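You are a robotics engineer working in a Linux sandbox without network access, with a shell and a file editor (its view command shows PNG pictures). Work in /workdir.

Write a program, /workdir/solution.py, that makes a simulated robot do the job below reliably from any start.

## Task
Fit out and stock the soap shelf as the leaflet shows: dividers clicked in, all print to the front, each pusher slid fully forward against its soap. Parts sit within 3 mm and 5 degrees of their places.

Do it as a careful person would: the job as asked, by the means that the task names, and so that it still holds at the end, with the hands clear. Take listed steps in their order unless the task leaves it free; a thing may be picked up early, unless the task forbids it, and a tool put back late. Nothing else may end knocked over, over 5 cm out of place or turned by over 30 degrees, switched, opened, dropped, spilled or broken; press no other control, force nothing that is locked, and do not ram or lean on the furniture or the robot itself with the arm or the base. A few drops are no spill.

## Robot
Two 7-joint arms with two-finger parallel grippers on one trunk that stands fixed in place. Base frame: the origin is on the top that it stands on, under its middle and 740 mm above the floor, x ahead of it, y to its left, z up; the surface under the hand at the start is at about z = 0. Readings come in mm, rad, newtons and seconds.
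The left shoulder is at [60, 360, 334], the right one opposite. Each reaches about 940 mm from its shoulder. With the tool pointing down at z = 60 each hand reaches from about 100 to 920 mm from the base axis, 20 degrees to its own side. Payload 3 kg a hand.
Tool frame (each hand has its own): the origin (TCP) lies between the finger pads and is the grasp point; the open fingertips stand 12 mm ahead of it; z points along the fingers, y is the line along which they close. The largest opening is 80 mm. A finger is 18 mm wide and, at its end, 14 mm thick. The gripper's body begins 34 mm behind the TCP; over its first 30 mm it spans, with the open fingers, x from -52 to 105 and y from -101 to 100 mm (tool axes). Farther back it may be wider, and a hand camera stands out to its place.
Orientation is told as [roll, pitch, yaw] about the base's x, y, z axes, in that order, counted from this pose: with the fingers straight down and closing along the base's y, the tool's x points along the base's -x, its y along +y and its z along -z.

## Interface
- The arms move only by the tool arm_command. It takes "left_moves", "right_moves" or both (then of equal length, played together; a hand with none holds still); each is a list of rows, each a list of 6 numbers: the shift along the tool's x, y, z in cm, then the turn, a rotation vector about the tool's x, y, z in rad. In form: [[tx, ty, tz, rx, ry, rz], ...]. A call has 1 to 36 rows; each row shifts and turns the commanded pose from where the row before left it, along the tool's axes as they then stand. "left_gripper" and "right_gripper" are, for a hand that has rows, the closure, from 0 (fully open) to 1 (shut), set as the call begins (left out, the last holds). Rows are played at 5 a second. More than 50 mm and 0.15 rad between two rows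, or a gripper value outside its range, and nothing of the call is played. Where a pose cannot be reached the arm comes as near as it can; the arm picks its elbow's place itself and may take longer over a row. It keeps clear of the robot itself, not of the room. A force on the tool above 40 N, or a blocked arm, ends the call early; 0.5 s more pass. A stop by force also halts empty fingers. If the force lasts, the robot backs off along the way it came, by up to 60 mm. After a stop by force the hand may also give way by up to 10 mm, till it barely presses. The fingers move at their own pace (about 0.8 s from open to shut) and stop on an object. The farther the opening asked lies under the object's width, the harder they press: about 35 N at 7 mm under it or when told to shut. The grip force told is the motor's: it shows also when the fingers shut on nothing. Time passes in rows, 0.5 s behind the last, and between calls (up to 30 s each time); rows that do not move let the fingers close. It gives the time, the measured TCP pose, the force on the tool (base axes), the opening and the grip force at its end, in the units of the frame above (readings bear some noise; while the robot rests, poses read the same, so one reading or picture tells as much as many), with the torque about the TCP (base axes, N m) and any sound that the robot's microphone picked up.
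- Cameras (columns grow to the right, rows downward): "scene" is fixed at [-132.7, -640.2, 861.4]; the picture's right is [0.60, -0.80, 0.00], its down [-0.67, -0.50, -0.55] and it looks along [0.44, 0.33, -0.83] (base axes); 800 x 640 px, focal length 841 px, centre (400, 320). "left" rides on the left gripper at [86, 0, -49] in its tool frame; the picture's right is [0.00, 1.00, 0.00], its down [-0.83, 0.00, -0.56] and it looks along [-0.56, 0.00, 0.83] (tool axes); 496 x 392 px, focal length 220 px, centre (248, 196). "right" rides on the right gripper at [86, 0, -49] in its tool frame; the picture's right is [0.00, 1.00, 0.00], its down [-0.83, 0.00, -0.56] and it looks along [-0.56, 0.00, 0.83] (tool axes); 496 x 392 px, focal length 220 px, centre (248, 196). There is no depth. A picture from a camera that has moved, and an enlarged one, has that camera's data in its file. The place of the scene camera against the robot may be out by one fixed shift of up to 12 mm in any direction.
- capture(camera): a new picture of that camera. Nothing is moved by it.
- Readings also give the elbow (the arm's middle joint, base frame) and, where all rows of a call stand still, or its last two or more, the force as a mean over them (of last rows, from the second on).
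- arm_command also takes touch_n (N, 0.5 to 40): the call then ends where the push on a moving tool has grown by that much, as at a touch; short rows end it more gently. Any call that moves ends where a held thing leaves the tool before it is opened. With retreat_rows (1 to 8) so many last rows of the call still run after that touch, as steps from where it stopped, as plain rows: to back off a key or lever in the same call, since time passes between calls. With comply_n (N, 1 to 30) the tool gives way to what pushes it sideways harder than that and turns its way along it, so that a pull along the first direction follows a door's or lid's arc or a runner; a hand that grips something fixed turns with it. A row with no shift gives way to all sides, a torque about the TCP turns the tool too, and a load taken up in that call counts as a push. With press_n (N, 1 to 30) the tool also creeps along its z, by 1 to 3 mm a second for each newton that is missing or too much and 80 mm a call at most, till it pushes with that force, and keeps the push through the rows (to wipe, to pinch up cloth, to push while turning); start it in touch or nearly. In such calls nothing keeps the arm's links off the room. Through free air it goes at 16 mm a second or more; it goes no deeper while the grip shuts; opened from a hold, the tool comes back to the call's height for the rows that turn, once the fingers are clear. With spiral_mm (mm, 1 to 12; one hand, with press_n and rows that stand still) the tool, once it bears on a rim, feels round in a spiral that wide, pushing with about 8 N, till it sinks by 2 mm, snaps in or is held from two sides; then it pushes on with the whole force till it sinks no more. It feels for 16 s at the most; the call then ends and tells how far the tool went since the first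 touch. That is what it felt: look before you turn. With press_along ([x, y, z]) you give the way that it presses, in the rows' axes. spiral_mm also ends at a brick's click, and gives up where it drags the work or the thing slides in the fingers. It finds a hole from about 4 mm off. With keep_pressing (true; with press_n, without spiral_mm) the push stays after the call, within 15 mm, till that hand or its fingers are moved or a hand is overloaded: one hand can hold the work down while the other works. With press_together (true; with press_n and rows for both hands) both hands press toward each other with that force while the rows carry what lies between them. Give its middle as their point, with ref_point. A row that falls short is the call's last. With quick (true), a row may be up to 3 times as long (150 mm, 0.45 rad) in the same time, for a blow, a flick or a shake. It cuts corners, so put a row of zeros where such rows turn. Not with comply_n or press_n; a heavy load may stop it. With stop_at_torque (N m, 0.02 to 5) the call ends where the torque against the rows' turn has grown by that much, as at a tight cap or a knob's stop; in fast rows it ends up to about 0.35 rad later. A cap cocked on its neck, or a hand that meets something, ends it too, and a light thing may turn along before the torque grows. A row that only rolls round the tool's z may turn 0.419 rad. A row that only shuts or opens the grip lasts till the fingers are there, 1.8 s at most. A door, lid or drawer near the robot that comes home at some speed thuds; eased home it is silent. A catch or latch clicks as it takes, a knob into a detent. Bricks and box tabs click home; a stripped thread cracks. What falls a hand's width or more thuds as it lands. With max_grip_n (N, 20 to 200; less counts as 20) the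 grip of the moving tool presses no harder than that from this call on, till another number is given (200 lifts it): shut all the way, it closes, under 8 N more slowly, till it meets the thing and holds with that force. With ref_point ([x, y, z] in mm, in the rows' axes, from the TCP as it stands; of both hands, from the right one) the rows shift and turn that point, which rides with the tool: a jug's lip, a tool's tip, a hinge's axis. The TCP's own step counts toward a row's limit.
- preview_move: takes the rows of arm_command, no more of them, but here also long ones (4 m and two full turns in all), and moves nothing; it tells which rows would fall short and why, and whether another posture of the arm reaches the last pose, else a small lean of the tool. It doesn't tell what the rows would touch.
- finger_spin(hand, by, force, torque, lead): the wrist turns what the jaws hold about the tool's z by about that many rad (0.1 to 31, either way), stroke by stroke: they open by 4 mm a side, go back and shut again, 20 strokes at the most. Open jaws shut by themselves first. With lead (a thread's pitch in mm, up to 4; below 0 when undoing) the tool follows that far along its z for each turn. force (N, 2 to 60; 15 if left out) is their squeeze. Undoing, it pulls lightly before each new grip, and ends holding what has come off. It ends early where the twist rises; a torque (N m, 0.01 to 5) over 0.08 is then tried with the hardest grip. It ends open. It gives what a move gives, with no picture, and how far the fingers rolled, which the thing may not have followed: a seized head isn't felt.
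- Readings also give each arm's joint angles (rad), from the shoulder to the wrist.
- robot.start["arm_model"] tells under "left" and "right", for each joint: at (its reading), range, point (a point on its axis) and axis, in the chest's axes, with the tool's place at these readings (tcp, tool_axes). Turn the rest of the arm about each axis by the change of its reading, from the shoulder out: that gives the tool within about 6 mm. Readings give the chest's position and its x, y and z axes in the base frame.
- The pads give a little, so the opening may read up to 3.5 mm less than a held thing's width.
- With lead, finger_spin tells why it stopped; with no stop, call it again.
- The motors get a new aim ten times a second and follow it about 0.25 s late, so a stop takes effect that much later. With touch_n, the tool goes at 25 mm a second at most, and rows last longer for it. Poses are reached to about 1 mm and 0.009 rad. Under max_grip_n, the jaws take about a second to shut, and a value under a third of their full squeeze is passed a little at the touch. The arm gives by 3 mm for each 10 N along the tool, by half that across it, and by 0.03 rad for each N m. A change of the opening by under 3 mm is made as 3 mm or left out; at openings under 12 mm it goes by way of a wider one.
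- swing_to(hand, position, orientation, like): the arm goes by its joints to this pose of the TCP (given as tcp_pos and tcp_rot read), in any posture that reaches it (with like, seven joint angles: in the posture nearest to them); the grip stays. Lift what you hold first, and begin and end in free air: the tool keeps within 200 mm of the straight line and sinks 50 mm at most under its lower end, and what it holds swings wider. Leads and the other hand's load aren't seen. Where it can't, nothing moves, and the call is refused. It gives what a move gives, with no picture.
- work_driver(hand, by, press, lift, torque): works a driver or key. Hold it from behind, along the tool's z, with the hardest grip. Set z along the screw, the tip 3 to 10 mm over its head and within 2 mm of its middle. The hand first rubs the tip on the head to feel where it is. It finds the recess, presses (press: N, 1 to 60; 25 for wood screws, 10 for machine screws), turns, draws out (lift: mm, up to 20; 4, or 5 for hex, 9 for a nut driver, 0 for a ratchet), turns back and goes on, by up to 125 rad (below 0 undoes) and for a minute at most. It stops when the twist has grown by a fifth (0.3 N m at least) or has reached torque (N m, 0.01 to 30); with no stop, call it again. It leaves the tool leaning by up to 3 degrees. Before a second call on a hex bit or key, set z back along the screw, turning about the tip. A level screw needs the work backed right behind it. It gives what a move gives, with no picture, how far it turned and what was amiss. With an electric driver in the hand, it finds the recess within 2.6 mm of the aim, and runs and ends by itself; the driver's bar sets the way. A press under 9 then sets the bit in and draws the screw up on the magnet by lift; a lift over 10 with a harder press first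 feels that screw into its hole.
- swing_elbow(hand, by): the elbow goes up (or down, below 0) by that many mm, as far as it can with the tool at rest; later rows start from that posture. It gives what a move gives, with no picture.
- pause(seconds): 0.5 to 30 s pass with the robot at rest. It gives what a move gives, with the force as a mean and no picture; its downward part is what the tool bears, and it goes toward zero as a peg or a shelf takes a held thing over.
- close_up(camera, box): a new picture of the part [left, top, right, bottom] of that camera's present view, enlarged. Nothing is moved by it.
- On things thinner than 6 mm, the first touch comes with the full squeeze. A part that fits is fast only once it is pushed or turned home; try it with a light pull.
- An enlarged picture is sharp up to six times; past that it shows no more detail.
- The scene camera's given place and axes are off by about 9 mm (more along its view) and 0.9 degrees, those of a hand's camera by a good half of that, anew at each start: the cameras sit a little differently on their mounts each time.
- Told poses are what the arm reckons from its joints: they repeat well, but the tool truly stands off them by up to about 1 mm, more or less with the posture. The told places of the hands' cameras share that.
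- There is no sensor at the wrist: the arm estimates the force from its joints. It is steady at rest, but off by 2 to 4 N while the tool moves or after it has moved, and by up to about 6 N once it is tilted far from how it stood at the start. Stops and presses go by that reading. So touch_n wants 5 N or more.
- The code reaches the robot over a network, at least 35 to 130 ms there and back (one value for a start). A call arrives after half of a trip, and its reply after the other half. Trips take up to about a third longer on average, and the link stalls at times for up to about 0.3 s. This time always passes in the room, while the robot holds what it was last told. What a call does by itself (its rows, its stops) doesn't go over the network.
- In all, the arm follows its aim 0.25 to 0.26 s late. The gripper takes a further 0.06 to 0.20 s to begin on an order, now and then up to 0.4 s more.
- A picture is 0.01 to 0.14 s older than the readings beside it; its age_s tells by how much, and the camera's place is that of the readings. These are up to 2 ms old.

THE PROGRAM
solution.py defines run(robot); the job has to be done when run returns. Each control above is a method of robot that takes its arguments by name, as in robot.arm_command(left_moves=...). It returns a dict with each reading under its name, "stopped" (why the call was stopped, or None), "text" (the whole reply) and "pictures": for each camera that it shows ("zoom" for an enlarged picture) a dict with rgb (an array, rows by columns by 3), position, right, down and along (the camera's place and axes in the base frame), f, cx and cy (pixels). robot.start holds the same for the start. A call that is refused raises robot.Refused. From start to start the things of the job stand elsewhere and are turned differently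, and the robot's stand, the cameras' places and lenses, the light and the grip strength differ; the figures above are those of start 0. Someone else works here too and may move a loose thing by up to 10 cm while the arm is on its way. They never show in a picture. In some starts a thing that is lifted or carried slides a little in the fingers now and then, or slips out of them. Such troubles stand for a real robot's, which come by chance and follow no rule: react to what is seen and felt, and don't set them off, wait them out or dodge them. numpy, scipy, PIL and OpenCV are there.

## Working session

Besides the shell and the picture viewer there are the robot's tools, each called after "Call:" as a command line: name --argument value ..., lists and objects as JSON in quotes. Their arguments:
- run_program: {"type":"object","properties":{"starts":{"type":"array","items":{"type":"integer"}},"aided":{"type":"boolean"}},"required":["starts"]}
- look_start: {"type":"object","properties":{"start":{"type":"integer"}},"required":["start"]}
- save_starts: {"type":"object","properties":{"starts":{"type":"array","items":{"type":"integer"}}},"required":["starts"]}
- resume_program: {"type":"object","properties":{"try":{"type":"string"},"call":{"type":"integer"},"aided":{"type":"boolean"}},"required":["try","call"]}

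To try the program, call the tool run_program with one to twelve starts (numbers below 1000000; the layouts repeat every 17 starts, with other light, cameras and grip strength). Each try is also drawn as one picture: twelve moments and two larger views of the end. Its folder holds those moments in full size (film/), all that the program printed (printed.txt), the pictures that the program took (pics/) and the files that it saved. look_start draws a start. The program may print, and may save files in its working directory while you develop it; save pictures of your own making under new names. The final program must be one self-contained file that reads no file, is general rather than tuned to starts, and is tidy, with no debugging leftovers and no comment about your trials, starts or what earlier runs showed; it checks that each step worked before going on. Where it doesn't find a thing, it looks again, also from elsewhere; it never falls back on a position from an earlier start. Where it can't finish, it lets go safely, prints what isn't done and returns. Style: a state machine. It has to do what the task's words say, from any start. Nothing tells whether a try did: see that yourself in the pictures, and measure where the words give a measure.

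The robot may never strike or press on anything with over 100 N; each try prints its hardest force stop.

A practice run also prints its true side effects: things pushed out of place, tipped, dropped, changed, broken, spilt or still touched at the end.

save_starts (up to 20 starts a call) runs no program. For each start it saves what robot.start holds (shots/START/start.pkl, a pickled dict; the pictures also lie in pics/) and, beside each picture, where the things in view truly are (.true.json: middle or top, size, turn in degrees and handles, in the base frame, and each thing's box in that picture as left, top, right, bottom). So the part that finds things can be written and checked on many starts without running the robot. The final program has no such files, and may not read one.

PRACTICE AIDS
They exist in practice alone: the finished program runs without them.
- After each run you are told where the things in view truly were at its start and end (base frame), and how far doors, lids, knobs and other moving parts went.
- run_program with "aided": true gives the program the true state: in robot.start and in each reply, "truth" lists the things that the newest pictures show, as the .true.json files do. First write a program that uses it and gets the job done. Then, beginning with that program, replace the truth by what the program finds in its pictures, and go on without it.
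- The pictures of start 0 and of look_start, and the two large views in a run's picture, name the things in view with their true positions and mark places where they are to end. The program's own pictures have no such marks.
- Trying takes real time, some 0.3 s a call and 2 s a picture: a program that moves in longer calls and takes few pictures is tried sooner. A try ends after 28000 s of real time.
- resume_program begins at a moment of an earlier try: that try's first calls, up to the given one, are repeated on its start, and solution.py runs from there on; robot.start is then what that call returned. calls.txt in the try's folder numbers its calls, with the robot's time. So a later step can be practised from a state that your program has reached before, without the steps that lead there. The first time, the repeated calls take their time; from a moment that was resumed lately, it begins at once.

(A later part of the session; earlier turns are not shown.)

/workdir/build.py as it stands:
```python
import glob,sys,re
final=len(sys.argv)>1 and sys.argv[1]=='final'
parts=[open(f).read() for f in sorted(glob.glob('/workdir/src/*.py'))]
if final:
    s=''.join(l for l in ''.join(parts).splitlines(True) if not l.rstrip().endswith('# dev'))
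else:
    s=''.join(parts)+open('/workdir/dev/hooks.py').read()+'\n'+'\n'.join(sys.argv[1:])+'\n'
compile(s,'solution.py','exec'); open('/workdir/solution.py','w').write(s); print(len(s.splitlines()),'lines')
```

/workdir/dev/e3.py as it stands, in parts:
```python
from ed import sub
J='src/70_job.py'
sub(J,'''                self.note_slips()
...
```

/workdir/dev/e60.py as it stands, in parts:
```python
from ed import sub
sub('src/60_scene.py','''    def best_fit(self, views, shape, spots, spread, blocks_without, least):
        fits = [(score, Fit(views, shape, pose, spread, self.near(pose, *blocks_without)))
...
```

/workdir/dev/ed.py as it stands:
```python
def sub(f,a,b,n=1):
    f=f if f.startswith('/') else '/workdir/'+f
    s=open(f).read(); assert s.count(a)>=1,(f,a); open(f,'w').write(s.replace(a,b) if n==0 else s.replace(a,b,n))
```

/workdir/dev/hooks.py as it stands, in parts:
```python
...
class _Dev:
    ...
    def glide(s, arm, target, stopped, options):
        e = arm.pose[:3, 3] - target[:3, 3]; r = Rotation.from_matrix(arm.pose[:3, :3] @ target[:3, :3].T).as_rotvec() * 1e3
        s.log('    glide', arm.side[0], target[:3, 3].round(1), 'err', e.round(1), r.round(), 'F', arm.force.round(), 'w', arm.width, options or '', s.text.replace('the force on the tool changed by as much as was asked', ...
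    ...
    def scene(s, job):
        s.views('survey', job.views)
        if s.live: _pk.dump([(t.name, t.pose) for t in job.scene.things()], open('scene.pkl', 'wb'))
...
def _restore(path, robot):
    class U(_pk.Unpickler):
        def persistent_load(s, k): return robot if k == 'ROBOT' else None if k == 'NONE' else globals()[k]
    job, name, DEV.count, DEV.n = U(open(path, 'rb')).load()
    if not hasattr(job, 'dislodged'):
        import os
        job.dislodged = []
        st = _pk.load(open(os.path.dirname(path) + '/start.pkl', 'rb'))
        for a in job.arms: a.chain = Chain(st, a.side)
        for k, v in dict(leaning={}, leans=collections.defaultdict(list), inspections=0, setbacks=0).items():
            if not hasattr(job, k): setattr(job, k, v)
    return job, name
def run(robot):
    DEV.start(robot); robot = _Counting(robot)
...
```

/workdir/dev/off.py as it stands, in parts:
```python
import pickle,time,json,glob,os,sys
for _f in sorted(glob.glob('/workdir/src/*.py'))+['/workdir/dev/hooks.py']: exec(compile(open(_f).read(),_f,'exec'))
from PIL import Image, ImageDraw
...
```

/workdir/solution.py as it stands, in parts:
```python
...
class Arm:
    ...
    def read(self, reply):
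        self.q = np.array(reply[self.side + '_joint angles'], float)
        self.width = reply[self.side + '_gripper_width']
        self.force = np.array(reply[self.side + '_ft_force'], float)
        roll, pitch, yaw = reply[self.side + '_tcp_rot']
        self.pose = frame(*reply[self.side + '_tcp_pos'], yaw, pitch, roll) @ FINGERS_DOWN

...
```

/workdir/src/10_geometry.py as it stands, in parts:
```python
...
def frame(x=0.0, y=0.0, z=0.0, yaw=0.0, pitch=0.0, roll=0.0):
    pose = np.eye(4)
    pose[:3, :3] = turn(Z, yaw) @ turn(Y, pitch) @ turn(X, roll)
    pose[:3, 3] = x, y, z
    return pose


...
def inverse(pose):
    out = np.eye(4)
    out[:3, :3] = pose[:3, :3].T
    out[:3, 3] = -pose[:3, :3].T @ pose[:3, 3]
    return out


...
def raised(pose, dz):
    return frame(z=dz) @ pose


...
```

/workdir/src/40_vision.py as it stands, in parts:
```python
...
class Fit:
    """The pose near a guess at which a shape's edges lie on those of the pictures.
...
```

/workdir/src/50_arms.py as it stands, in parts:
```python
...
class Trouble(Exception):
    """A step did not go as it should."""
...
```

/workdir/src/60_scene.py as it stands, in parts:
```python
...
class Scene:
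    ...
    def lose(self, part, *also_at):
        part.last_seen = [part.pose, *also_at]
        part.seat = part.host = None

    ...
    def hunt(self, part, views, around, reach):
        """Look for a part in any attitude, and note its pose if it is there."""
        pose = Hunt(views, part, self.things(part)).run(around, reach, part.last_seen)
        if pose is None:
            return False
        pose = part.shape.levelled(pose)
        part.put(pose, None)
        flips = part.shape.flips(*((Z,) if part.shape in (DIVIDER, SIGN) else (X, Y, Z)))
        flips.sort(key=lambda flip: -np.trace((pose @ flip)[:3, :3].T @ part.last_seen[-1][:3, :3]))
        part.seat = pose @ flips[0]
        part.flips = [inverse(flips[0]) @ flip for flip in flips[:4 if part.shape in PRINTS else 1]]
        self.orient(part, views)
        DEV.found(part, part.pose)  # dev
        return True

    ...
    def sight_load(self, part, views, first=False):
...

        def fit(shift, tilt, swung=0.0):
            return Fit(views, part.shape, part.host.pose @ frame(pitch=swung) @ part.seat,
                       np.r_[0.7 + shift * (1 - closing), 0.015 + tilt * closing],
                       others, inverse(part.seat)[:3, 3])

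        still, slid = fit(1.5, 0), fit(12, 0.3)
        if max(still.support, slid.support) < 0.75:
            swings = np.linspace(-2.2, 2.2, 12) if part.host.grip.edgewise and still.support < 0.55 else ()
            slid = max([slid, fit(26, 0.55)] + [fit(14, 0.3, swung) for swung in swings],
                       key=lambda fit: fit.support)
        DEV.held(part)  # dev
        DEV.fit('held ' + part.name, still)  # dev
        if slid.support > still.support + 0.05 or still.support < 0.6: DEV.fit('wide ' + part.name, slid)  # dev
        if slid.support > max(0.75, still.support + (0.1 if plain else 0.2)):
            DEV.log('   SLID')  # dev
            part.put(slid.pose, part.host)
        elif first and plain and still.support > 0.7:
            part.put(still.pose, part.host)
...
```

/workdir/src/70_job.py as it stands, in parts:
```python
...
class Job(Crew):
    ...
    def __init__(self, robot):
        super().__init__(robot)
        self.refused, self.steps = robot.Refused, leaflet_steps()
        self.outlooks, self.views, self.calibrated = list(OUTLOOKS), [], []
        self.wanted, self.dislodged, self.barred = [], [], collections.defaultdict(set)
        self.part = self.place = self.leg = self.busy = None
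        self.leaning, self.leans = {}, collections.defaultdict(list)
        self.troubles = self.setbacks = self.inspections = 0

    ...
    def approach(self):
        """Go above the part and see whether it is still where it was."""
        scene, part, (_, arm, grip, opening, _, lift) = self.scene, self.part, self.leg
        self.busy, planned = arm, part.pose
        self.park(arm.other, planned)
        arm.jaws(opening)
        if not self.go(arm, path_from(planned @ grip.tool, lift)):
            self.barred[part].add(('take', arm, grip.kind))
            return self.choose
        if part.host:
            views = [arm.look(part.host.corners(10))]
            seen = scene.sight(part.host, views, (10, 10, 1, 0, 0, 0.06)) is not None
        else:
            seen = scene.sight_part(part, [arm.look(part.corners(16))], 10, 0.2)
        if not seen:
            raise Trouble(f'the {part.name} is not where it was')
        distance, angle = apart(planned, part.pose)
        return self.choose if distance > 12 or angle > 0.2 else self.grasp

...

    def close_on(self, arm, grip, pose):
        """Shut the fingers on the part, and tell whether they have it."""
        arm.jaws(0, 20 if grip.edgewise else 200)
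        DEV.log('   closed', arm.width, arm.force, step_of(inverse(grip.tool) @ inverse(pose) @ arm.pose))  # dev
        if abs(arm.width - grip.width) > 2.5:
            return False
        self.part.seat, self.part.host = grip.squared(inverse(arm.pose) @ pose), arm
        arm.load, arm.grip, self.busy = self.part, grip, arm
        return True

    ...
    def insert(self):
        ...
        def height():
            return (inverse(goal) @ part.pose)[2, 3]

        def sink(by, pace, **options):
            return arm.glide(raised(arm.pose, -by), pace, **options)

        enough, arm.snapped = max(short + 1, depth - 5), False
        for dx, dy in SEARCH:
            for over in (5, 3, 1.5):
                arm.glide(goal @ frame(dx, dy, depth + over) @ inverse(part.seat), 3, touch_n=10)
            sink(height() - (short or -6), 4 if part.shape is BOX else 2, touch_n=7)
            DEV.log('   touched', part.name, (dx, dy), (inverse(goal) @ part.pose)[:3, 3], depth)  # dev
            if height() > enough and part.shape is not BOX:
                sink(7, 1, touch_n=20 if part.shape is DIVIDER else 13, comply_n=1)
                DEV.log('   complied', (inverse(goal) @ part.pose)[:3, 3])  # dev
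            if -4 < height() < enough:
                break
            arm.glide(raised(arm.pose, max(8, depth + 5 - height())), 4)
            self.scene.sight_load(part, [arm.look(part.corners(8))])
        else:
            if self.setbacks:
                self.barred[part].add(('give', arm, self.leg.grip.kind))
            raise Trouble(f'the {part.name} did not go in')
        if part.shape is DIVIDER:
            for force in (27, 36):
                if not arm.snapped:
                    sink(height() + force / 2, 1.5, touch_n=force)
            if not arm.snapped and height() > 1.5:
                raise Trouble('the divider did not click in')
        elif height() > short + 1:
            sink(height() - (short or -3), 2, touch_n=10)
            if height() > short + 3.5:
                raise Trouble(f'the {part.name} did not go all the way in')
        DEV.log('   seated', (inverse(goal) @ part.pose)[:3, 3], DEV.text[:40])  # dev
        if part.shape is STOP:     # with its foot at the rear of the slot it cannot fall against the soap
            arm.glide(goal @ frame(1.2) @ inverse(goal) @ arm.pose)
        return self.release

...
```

View /workdir/v/a.png

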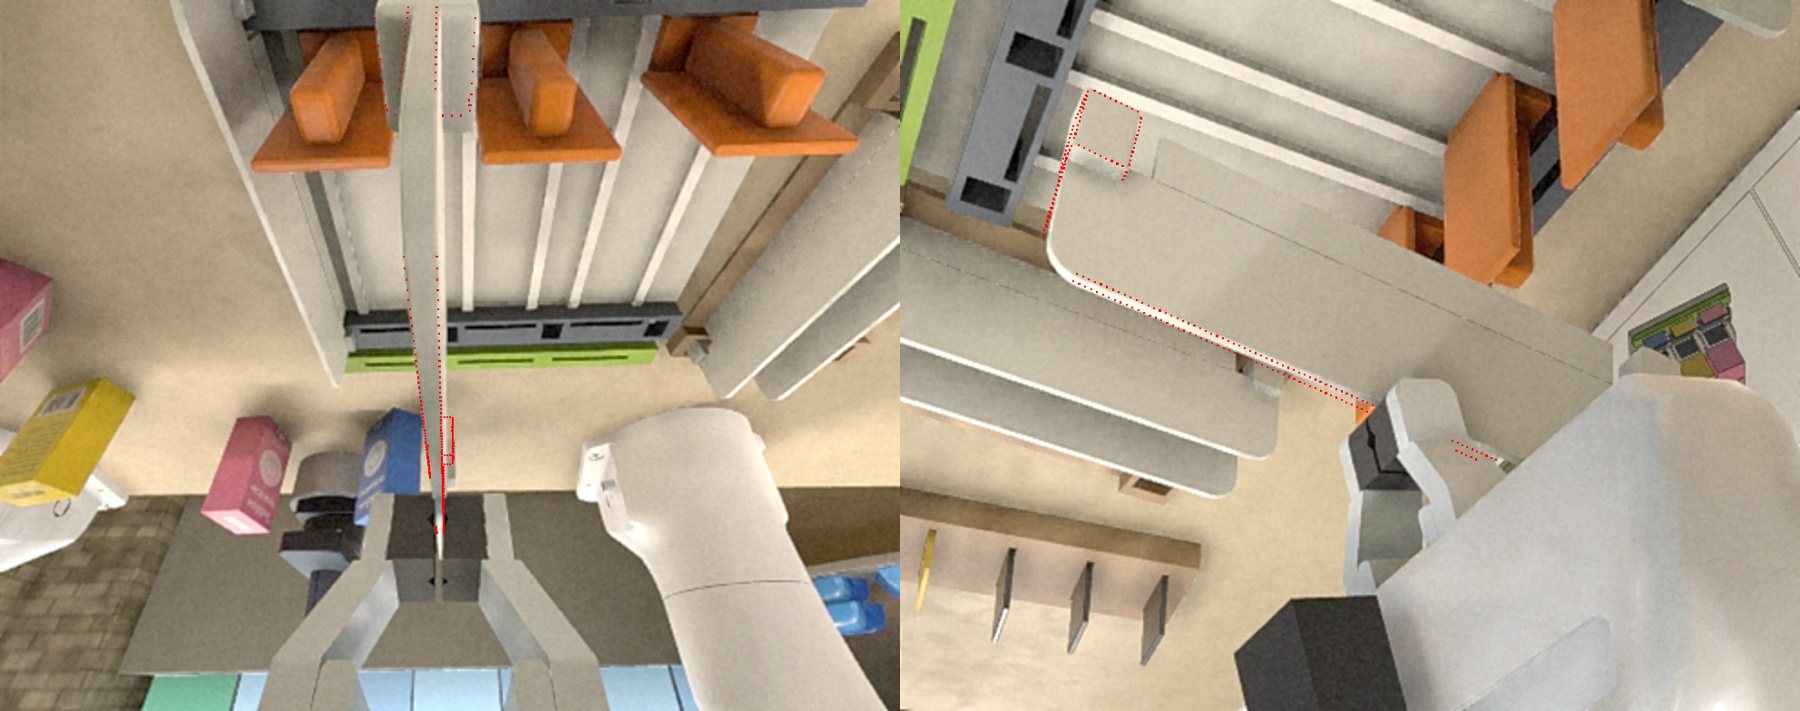

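```bash
cd /workdir/runs/054_start325; n=$(grep -a -n 'plan front stop' log.txt | head -1 | cut -d: -f1); sed -n "$n,+200p" log.txt | grep -a '^==\|TROUBLE\|TRUE\|touched\|complied\|seated\|SLID\|plan\|fit.*stop' | grep -av '== next_step\|== choose\|== carry\|review' | cut -c1-130 | head -70; grep -a refused log.txt | cut -c1-200 | awk 'NR%5==1'
```

```text
  plan front stop [ 345. -533.] front stop cost 3.4 [('right', 'Z/X o15 l0 a0', 0, 121), ('right', 'Z/X o15 l0 a0', 0, 113)]
== approach  call 447 t=706 real=531
== grasp  call 455 t=721 real=537
   fit 072 resting front stop sup 0.93 n 221 d [-0.61 -1.86  0.43] [  9.5  23.4 -14.5]
== hold  call 462 t=732 real=544
== insert  call 471 t=748 real=556
   TRUE front stop d [-1.2  4.1 -4.6] tilt 1 believed 0.1 OFF
   fit 074 held front stop sup 0.70 n 426 d [-0.84  2.89 -0.73] [-2.8 -2.1 -6.2]
   touched front stop (0, 0) [ 0.34 -0.82 17.26] 15.0
   complied [ 0.14 -0.74 11.26]
   touched front stop (0, 1.6) [ 1.11  1.65 19.15] 15.0
   complied [ 1.64  1.55 19.05]
   touched front stop (0, -1.6) [-0.03 -1.28  4.86] 15.0
TROUBLE the front stop did not go all the way in
== recover  call 501 t=790 real=583
== hold  call 526 t=828 real=608
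== insert  call 535 t=841 real=618
   TRUE front stop d [-1.   3.3 -4.5] tilt 1 believed 0.2 OFF
   fit 080 held front stop sup 0.59 n 424 d [-0.58  2.65 -1.38] [-4.5 -1.1 -5.9]
   fit 081 wide front stop sup 0.72 n 424 d [-0.53  3.15 -8.91] [-25.9  -0.4  -4.6]
   touched front stop (0, 0) [ 0.08 -0.36  5.22] 15.0
TROUBLE the front stop did not go all the way in
== recover  call 550 t=864 real=635
== hold  call 574 t=904 real=663
== insert  call 583 t=917 real=672
   TRUE front stop d [-1.3  3.4 -4.6] tilt 1 believed 0.1 OFF
   fit 087 held front stop sup 0.69 n 404 d [-0.44  2.63  0.25] [-4.4 -2.2 -6.9]
   touched front stop (0, 0) [-0.02 -0.53 16.99] 15.0
   complied [ 0.14 -0.62 10.5 ]
   touched front stop (0, 1.6) [ 0.42  0.25 18.09] 15.0
   complied [ 0.64 -0.01 17.79]
   touched front stop (0, -1.6) [ 0.37 -1.66  5.39] 15.0
TROUBLE the front stop did not go all the way in
== recover  call 612 t=957 real=699
== hold  call 636 t=996 real=725
== insert  call 644 t=1007 real=734
   TRUE front stop d [-1.1  2.6 -6.1] tilt 2 believed 0.3 OFF
   fit 093 held front stop sup 0.62 n 425 d [-0.89  1.22  1.04] [-0.6  0.  -3.8]
   fit 094 wide front stop sup 0.69 n 425 d [ -0.73   2.26 -11.77] [-52.7   5.    0. ]
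   touched front stop (0, 0) [ 0.61 -0.32  7.46] 15.0
TROUBLE the front stop did not go all the way in
== recover  call 659 t=1029 real=748
== hold  call 683 t=1069 real=775
== insert  call 691 t=1081 real=785
   TRUE front stop d [-0.8  2.8 -6.6] tilt 2 believed 0.2 OFF
   fit 100 held front stop sup 0.69 n 414 d [-0.43  1.82 -0.62] [-2.3 -0.8 -6.2]
   touched front stop (0, 0) [-0.23 -0.39  7.07] 15.0
TROUBLE the front stop did not go all the way in
== recover  call 706 t=1103 real=802
== hold  call 732 t=1144 real=831
== insert  call 740 t=1158 real=839
refused it found no way there; n l [ 0.34  1.22  1.22  1.42 -1.24  1.22 -3.14] [ 0.61  1.37  1.22  1.31 -1.27  1.51 -3.12] other [ 0.5  -0.64 -1.06  2.23 -0.57  1.29  0.3 ] room 4 gap 32 [12, 2]
refused it found no way there; n r [-1.66 -0.56  1.51  2.74 -2.43 -0.42  1.65] [-1.75 -0.37  2.02  2.82 -2.62 -0.3   1.59] other [-1.34 -0.59  0.4   2.46  0.27  1.24 -0.27] room 19 gap 271 [6, 6]
refused it found no way there; n r [-0.24  0.04  0.09  2.75 -2.6  -0.05  1.41] [ 0.09  0.23 -0.09  2.86 -2.7  -0.05  1.37] other [-1.33 -0.59  0.4   2.46  0.27  1.24 -0.27] room 14 gap 400 [6, 6]
refused it found no way there; n r [ 0.18  0.06 -0.56  2.86 -2.65 -0.12  1.2 ] [ 0.    0.02 -0.31  2.95 -2.53 -0.12  1.19] other [-1.33 -0.59  0.4   2.46  0.27  1.24 -0.27] room 34 gap 426 [6, 6]
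refused it found no way there; n r [-0.86  0.23  0.52  2.79 -2.3  -0.17  0.48] [-0.94  0.35  0.68  2.89 -2.72  0.02  1.09] other [-1.33 -0.59  0.4   2.46  0.27  1.24 -0.27] room 10 gap 472 [2, 5]
refused it found no way there; n r [ 2.13 -0.29 -2.32  2.68 -2.55 -0.11  0.97] [ 2.2  -0.35 -2.46  2.89 -2.72  0.02  1.09] other [-1.33 -0.59  0.39  2.46  0.27  1.24 -0.27] room 10 gap 472 [0, 5]
```

```bash
cd /workdir/dev; python3 - <<'E'
from ed import sub
sub('src/70_job.py','''        self.leaning, self.leans = {}, collections.defaultdict(list)
''','''        self.leaning, self.leans, self.misses = {}, collections.defaultdict(list), collections.Counter()
''')
sub('src/70_job.py','''        if not seen:
            raise Trouble(f'the {part.name} is not where it was')
        distance''','''        if not seen:
            self.miss(part)
        distance''')
sub('src/70_job.py','''        if pose is None:
            raise Trouble(f'the {part.name} is not where it was')
        take''','''        if pose is None:
            self.miss(part)
        take''')
sub('src/70_job.py','''    def close_on(self, arm, grip, pose):''','''    def miss(self, part):
        """The first time a look round may clear it up; the second time the part is searched for."""
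        self.misses[part] += 1
        if self.misses[part] % 2 == 0:
            self.scene.lose(part)
        raise Trouble(f'the {part.name} is not where it was')

    def close_on(self, arm, grip, pose):''')
sub('src/70_job.py','''                arm.glide(goal @ frame(dx, dy, depth + over) @ inverse(part.seat), 3, touch_n=10)
''','''                if (arm.glide(goal @ frame(dx, dy, depth + over) @ inverse(part.seat), 3, touch_n=10)
                        and height() > depth + 5.5 and self.setbacks < 4):
                    raise Trouble(f'the {part.name} met something over its place')
''')
sub('src/70_job.py','''            if -4 < height() < enough:
                break
            arm.glide(raised(arm.pose, max(8, depth + 5 - height())), 4)
''','''            if arm.snapped or -4 < height() < enough:
                break
            arm.glide(raised(arm.pose, depth + 5 - min(0, height())), 4)
''')
sub('src/70_job.py','''            if height() > short + 3.5:
''','''            if height() > short + 3.5 and self.setbacks < 2:
''')
sub('src/60_scene.py','''        def fit(shift, tilt, swung=0.0):
            return Fit(views, part.shape, part.host.pose @ frame(pitch=swung) @ part.seat,''','''        def fit(shift, tilt, sunk=0.0, swung=0.0):
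            return Fit(views, part.shape, part.host.pose @ frame(z=sunk, pitch=swung) @ part.seat,''')
sub('src/60_scene.py','''            slid = max([slid, fit(26, 0.55)] + [fit(14, 0.3, swung) for swung in swings],
                       key=lambda fit: fit.support)''','''            slid = max([slid, fit(26, 0.55), fit(6, 0.15, 10), fit(6, 0.15, 18)]
                       + [fit(14, 0.3, 0, swung) for swung in swings], key=lambda fit: fit.support)''')
sub('dev/hooks.py','''    return job, name
''','''    if not hasattr(job, 'misses'): job.misses = collections.Counter()
    return job, name
''')
E
cd ../runs; for p in "054_start327 40" "054_start335 did.not.go.all" "054_start344 not.fully.forward" "054_start344 did.not.go.all" ; do set -- $p; echo "#### $p"; if [ $2 = 40 ]; then n=$(grep -a -n 'overload\|above 40\|was stopped\|blocked' $1/log.txt | head -1 | cut -d: -f1); else n=$(grep -a -n "TROUBLE.*$2" $1/log.txt | head -1 | cut -d: -f1); fi; [ -n "$n" ] && sed -n "$((n-11)),$((n))p" $1/log.txt | cut -c1-190; done; grep -a 'stopped' 054_start327/log.txt | grep -av TOUCH | cut -c1-250 | head
```

```text
#### 054_start327 40
#### 054_start335 did.not.go.all
    swing r [ 344. -263.  383.] [-0.62 -1.37  0.49  2.9   1.08  1.49 -1.43] dq 0.07  
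   TRUE sign d [-0.8  0.3  0.1] tilt 0 believed 0.1 
   fit 145 held sign sup 0.86 n 611 d [-0.    1.57  2.69] [-4.5  7.2  2.4]
    glide l [ 432.5 -151.1  181.6] err [-1.  -0.9 -0.1] [-0.  2.  2.] F [ 1. -0.  0.] w 3.2 {'touch_n': 9} 
   fit 146 shelf sup 0.91 n 326 d [-0.16  0.   -1.13] [-0.2  0.6 -3.5]
    glide l [ 433.  -150.2  174.5] err [ 0.   0.4 -0. ] [3. 2. 1.] F [ 1. -1.  0.] w 3.2 {'touch_n': 10} 
    glide l [ 432.9 -150.2  172.5] err [ 0.2  0.4 -0.2] [3. 2. 1.] F [ 0. -1.  0.] w 3.2 {'touch_n': 10} 
    glide l [ 432.9 -150.2  171. ] err [ 0.2 -0.3  0.3] [-6. -0. -7.] F [ 0. -0.  0.] w 3.2 {'touch_n': 10} 
    glide l [ 433.1 -150.5  148.5] err [-0.3 -0.2 10.1] [ 4. -5.  0.] F [-0.  0.  1.] w 3.2 {'touch_n': 7} stopped in row 10 (left hand): TOUCH
   touched sign (0, 0) [ 0.65 -0.8   4.07] 15.0
    glide l [ 432.8 -150.7  151.5] err [ 0.9 -0.2  7. ] [0. 3. 2.] F [-1. -0.  1.] w 3.2 {'touch_n': 10} stopped in row 5 (left hand): TOUCH
TROUBLE the sign did not go all the way in
#### 054_start344 not.fully.forward
== next_step  call 570 t=893 real=744
== push  call 570 t=893 real=744
   fit 101 shelf sup 0.91 n 249 d [-0.02  0.48 -0.02] [-0.7 -0.3  0.3]
    glide l [ 383.2 -199.6   97. ] err [ 0.3 -0.2 -0.2] [-6. -5. -1.] F [0. 2. 4.] w 0.0  
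    glide l [ 383.2 -199.6   77. ] err [0.2 0.1 0.4] [ 3.  3. -1.] F [0. 2. 5.] w 0.0 {'touch_n': 7} 
    glide l [ 316.9 -199.3   77. ] err [5.9 0.7 0.3] [ 3.  3. -3.] F [4. 3. 2.] w 0.0 {'touch_n': 6} stopped in row 17 (left hand): TOUCH
   pushed [ 2.95 -0.7  -0.32] [3.5 3.4 1.5]
    glide l [ 326.8 -198.6   77.3] err [ 0.5 -0.4  0.1] [ 0. -0.  2.] F [2. 2. 1.] w 0.0  
    glide l [ 327.3 -199.   147.4] err [-0.1  0.4 -0.3] [0. 0. 0.] F [1. 1. 4.] w 0.0  
   fit 102 shelf sup 0.90 n 243 d [ 0.25  0.11 -0.16] [ 0.   0.1 -0.7]
   pusher left 2.468026841300425
TROUBLE the lemon pusher is not fully forward
#### 054_start344 did.not.go.all
    glide l [ 383.7 -200.7  167.6] err [ 0.9 -0.5 24. ] [3. 0. 0.] F [1. 4. 3.] w 2.5 {'touch_n': 7} stopped in row 3 (left hand): TOUCH
   touched sign (0, 0) [ 0.35  0.62 18.05] 15.0
    glide l [ 384.6 -201.2  184.6] err [ 0.8 -0.5  7. ] [ 0. -0. -7.] F [1. 2. 4.] w 2.5 {'touch_n': 13, 'comply_n': 1} stopped in row 9 (left hand): TOUCH
   complied [ 1.17  0.13 18.05]
    glide l [ 385.4 -201.7  199.6] err [-0.4  0.   0. ] [0. 0. 0.] F [0. 2. 2.] w 2.5  
    glide l [ 383.9 -199.3  193.6] err [ 0.7 -0.   0.2] [ 6.  2. -4.] F [ 0. -0.  4.] w 2.5 {'touch_n': 10} 
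    glide l [ 383.9 -199.3  191.6] err [ 0.   0.1 -0.7] [-7.  1.  5.] F [1. 1. 4.] w 2.5 {'touch_n': 10} 
    glide l [ 383.9 -199.3  190.1] err [-0.1 -0.   0.7] [ 1. -5. -4.] F [1. 2. 3.] w 2.5 {'touch_n': 10} 
    glide l [ 383.8 -199.3  167.6] err [-0.1 -1.  10.1] [0. 0. 0.] F [0. 2. 3.] w 2.5 {'touch_n': 7} stopped in row 11 (left hand): TOUCH
   touched sign (0, 1.6) [0.6  0.72 4.14] 15.0
    glide l [ 383.7 -200.3  170.6] err [0.3 0.  7.1] [0. 0. 0.] F [2. 3. 3.] w 2.5 {'touch_n': 10} stopped in row 5 (left hand): TOUCH
TROUBLE the sign did not go all the way in
    glide r [ 303.2 -101.1   47.2] err [ 0.  -0.2 12. ] [-5. -4.  1.] F [ 4.  1. -0.] w 2.7 {'touch_n': 27} heard: snap | stops so far: 1, the hardest at 40 N | stopped in row 9 (right hand): the force on the tool passed its limit at 40 N (the readin
```

```bash
cd /workdir/dev; python3 - <<'E'
from ed import sub
sub('src/70_job.py','height() > short + 3.5 and self.setbacks < 2','height() > short + 5 and self.setbacks < 2')
E
cd ..; python3 build.py && python3 -c "import ast;ast.parse(open('solution.py').read())"; cat dev/brief.sh
```

```text
2899 lines
#!/bin/bash
# brief.sh RUNPREFIX
for d in /workdir/runs/$1*; do echo "## $(basename $d) $(grep '^==' $d/log.txt | tail -1 | cut -c3-) refused $(grep -c '^refused' $d/log.txt) handovers $(grep -c '^== hand_over' $d/log.txt)"
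grep -E "TROUBLE|STUCK|SLID|VERDICT|PRINT Not|^== show" $d/log.txt | cut -c1-${2:-260} | uniq -c | sed 's/^ *1 /  /' | head -${3:-14}; done
```

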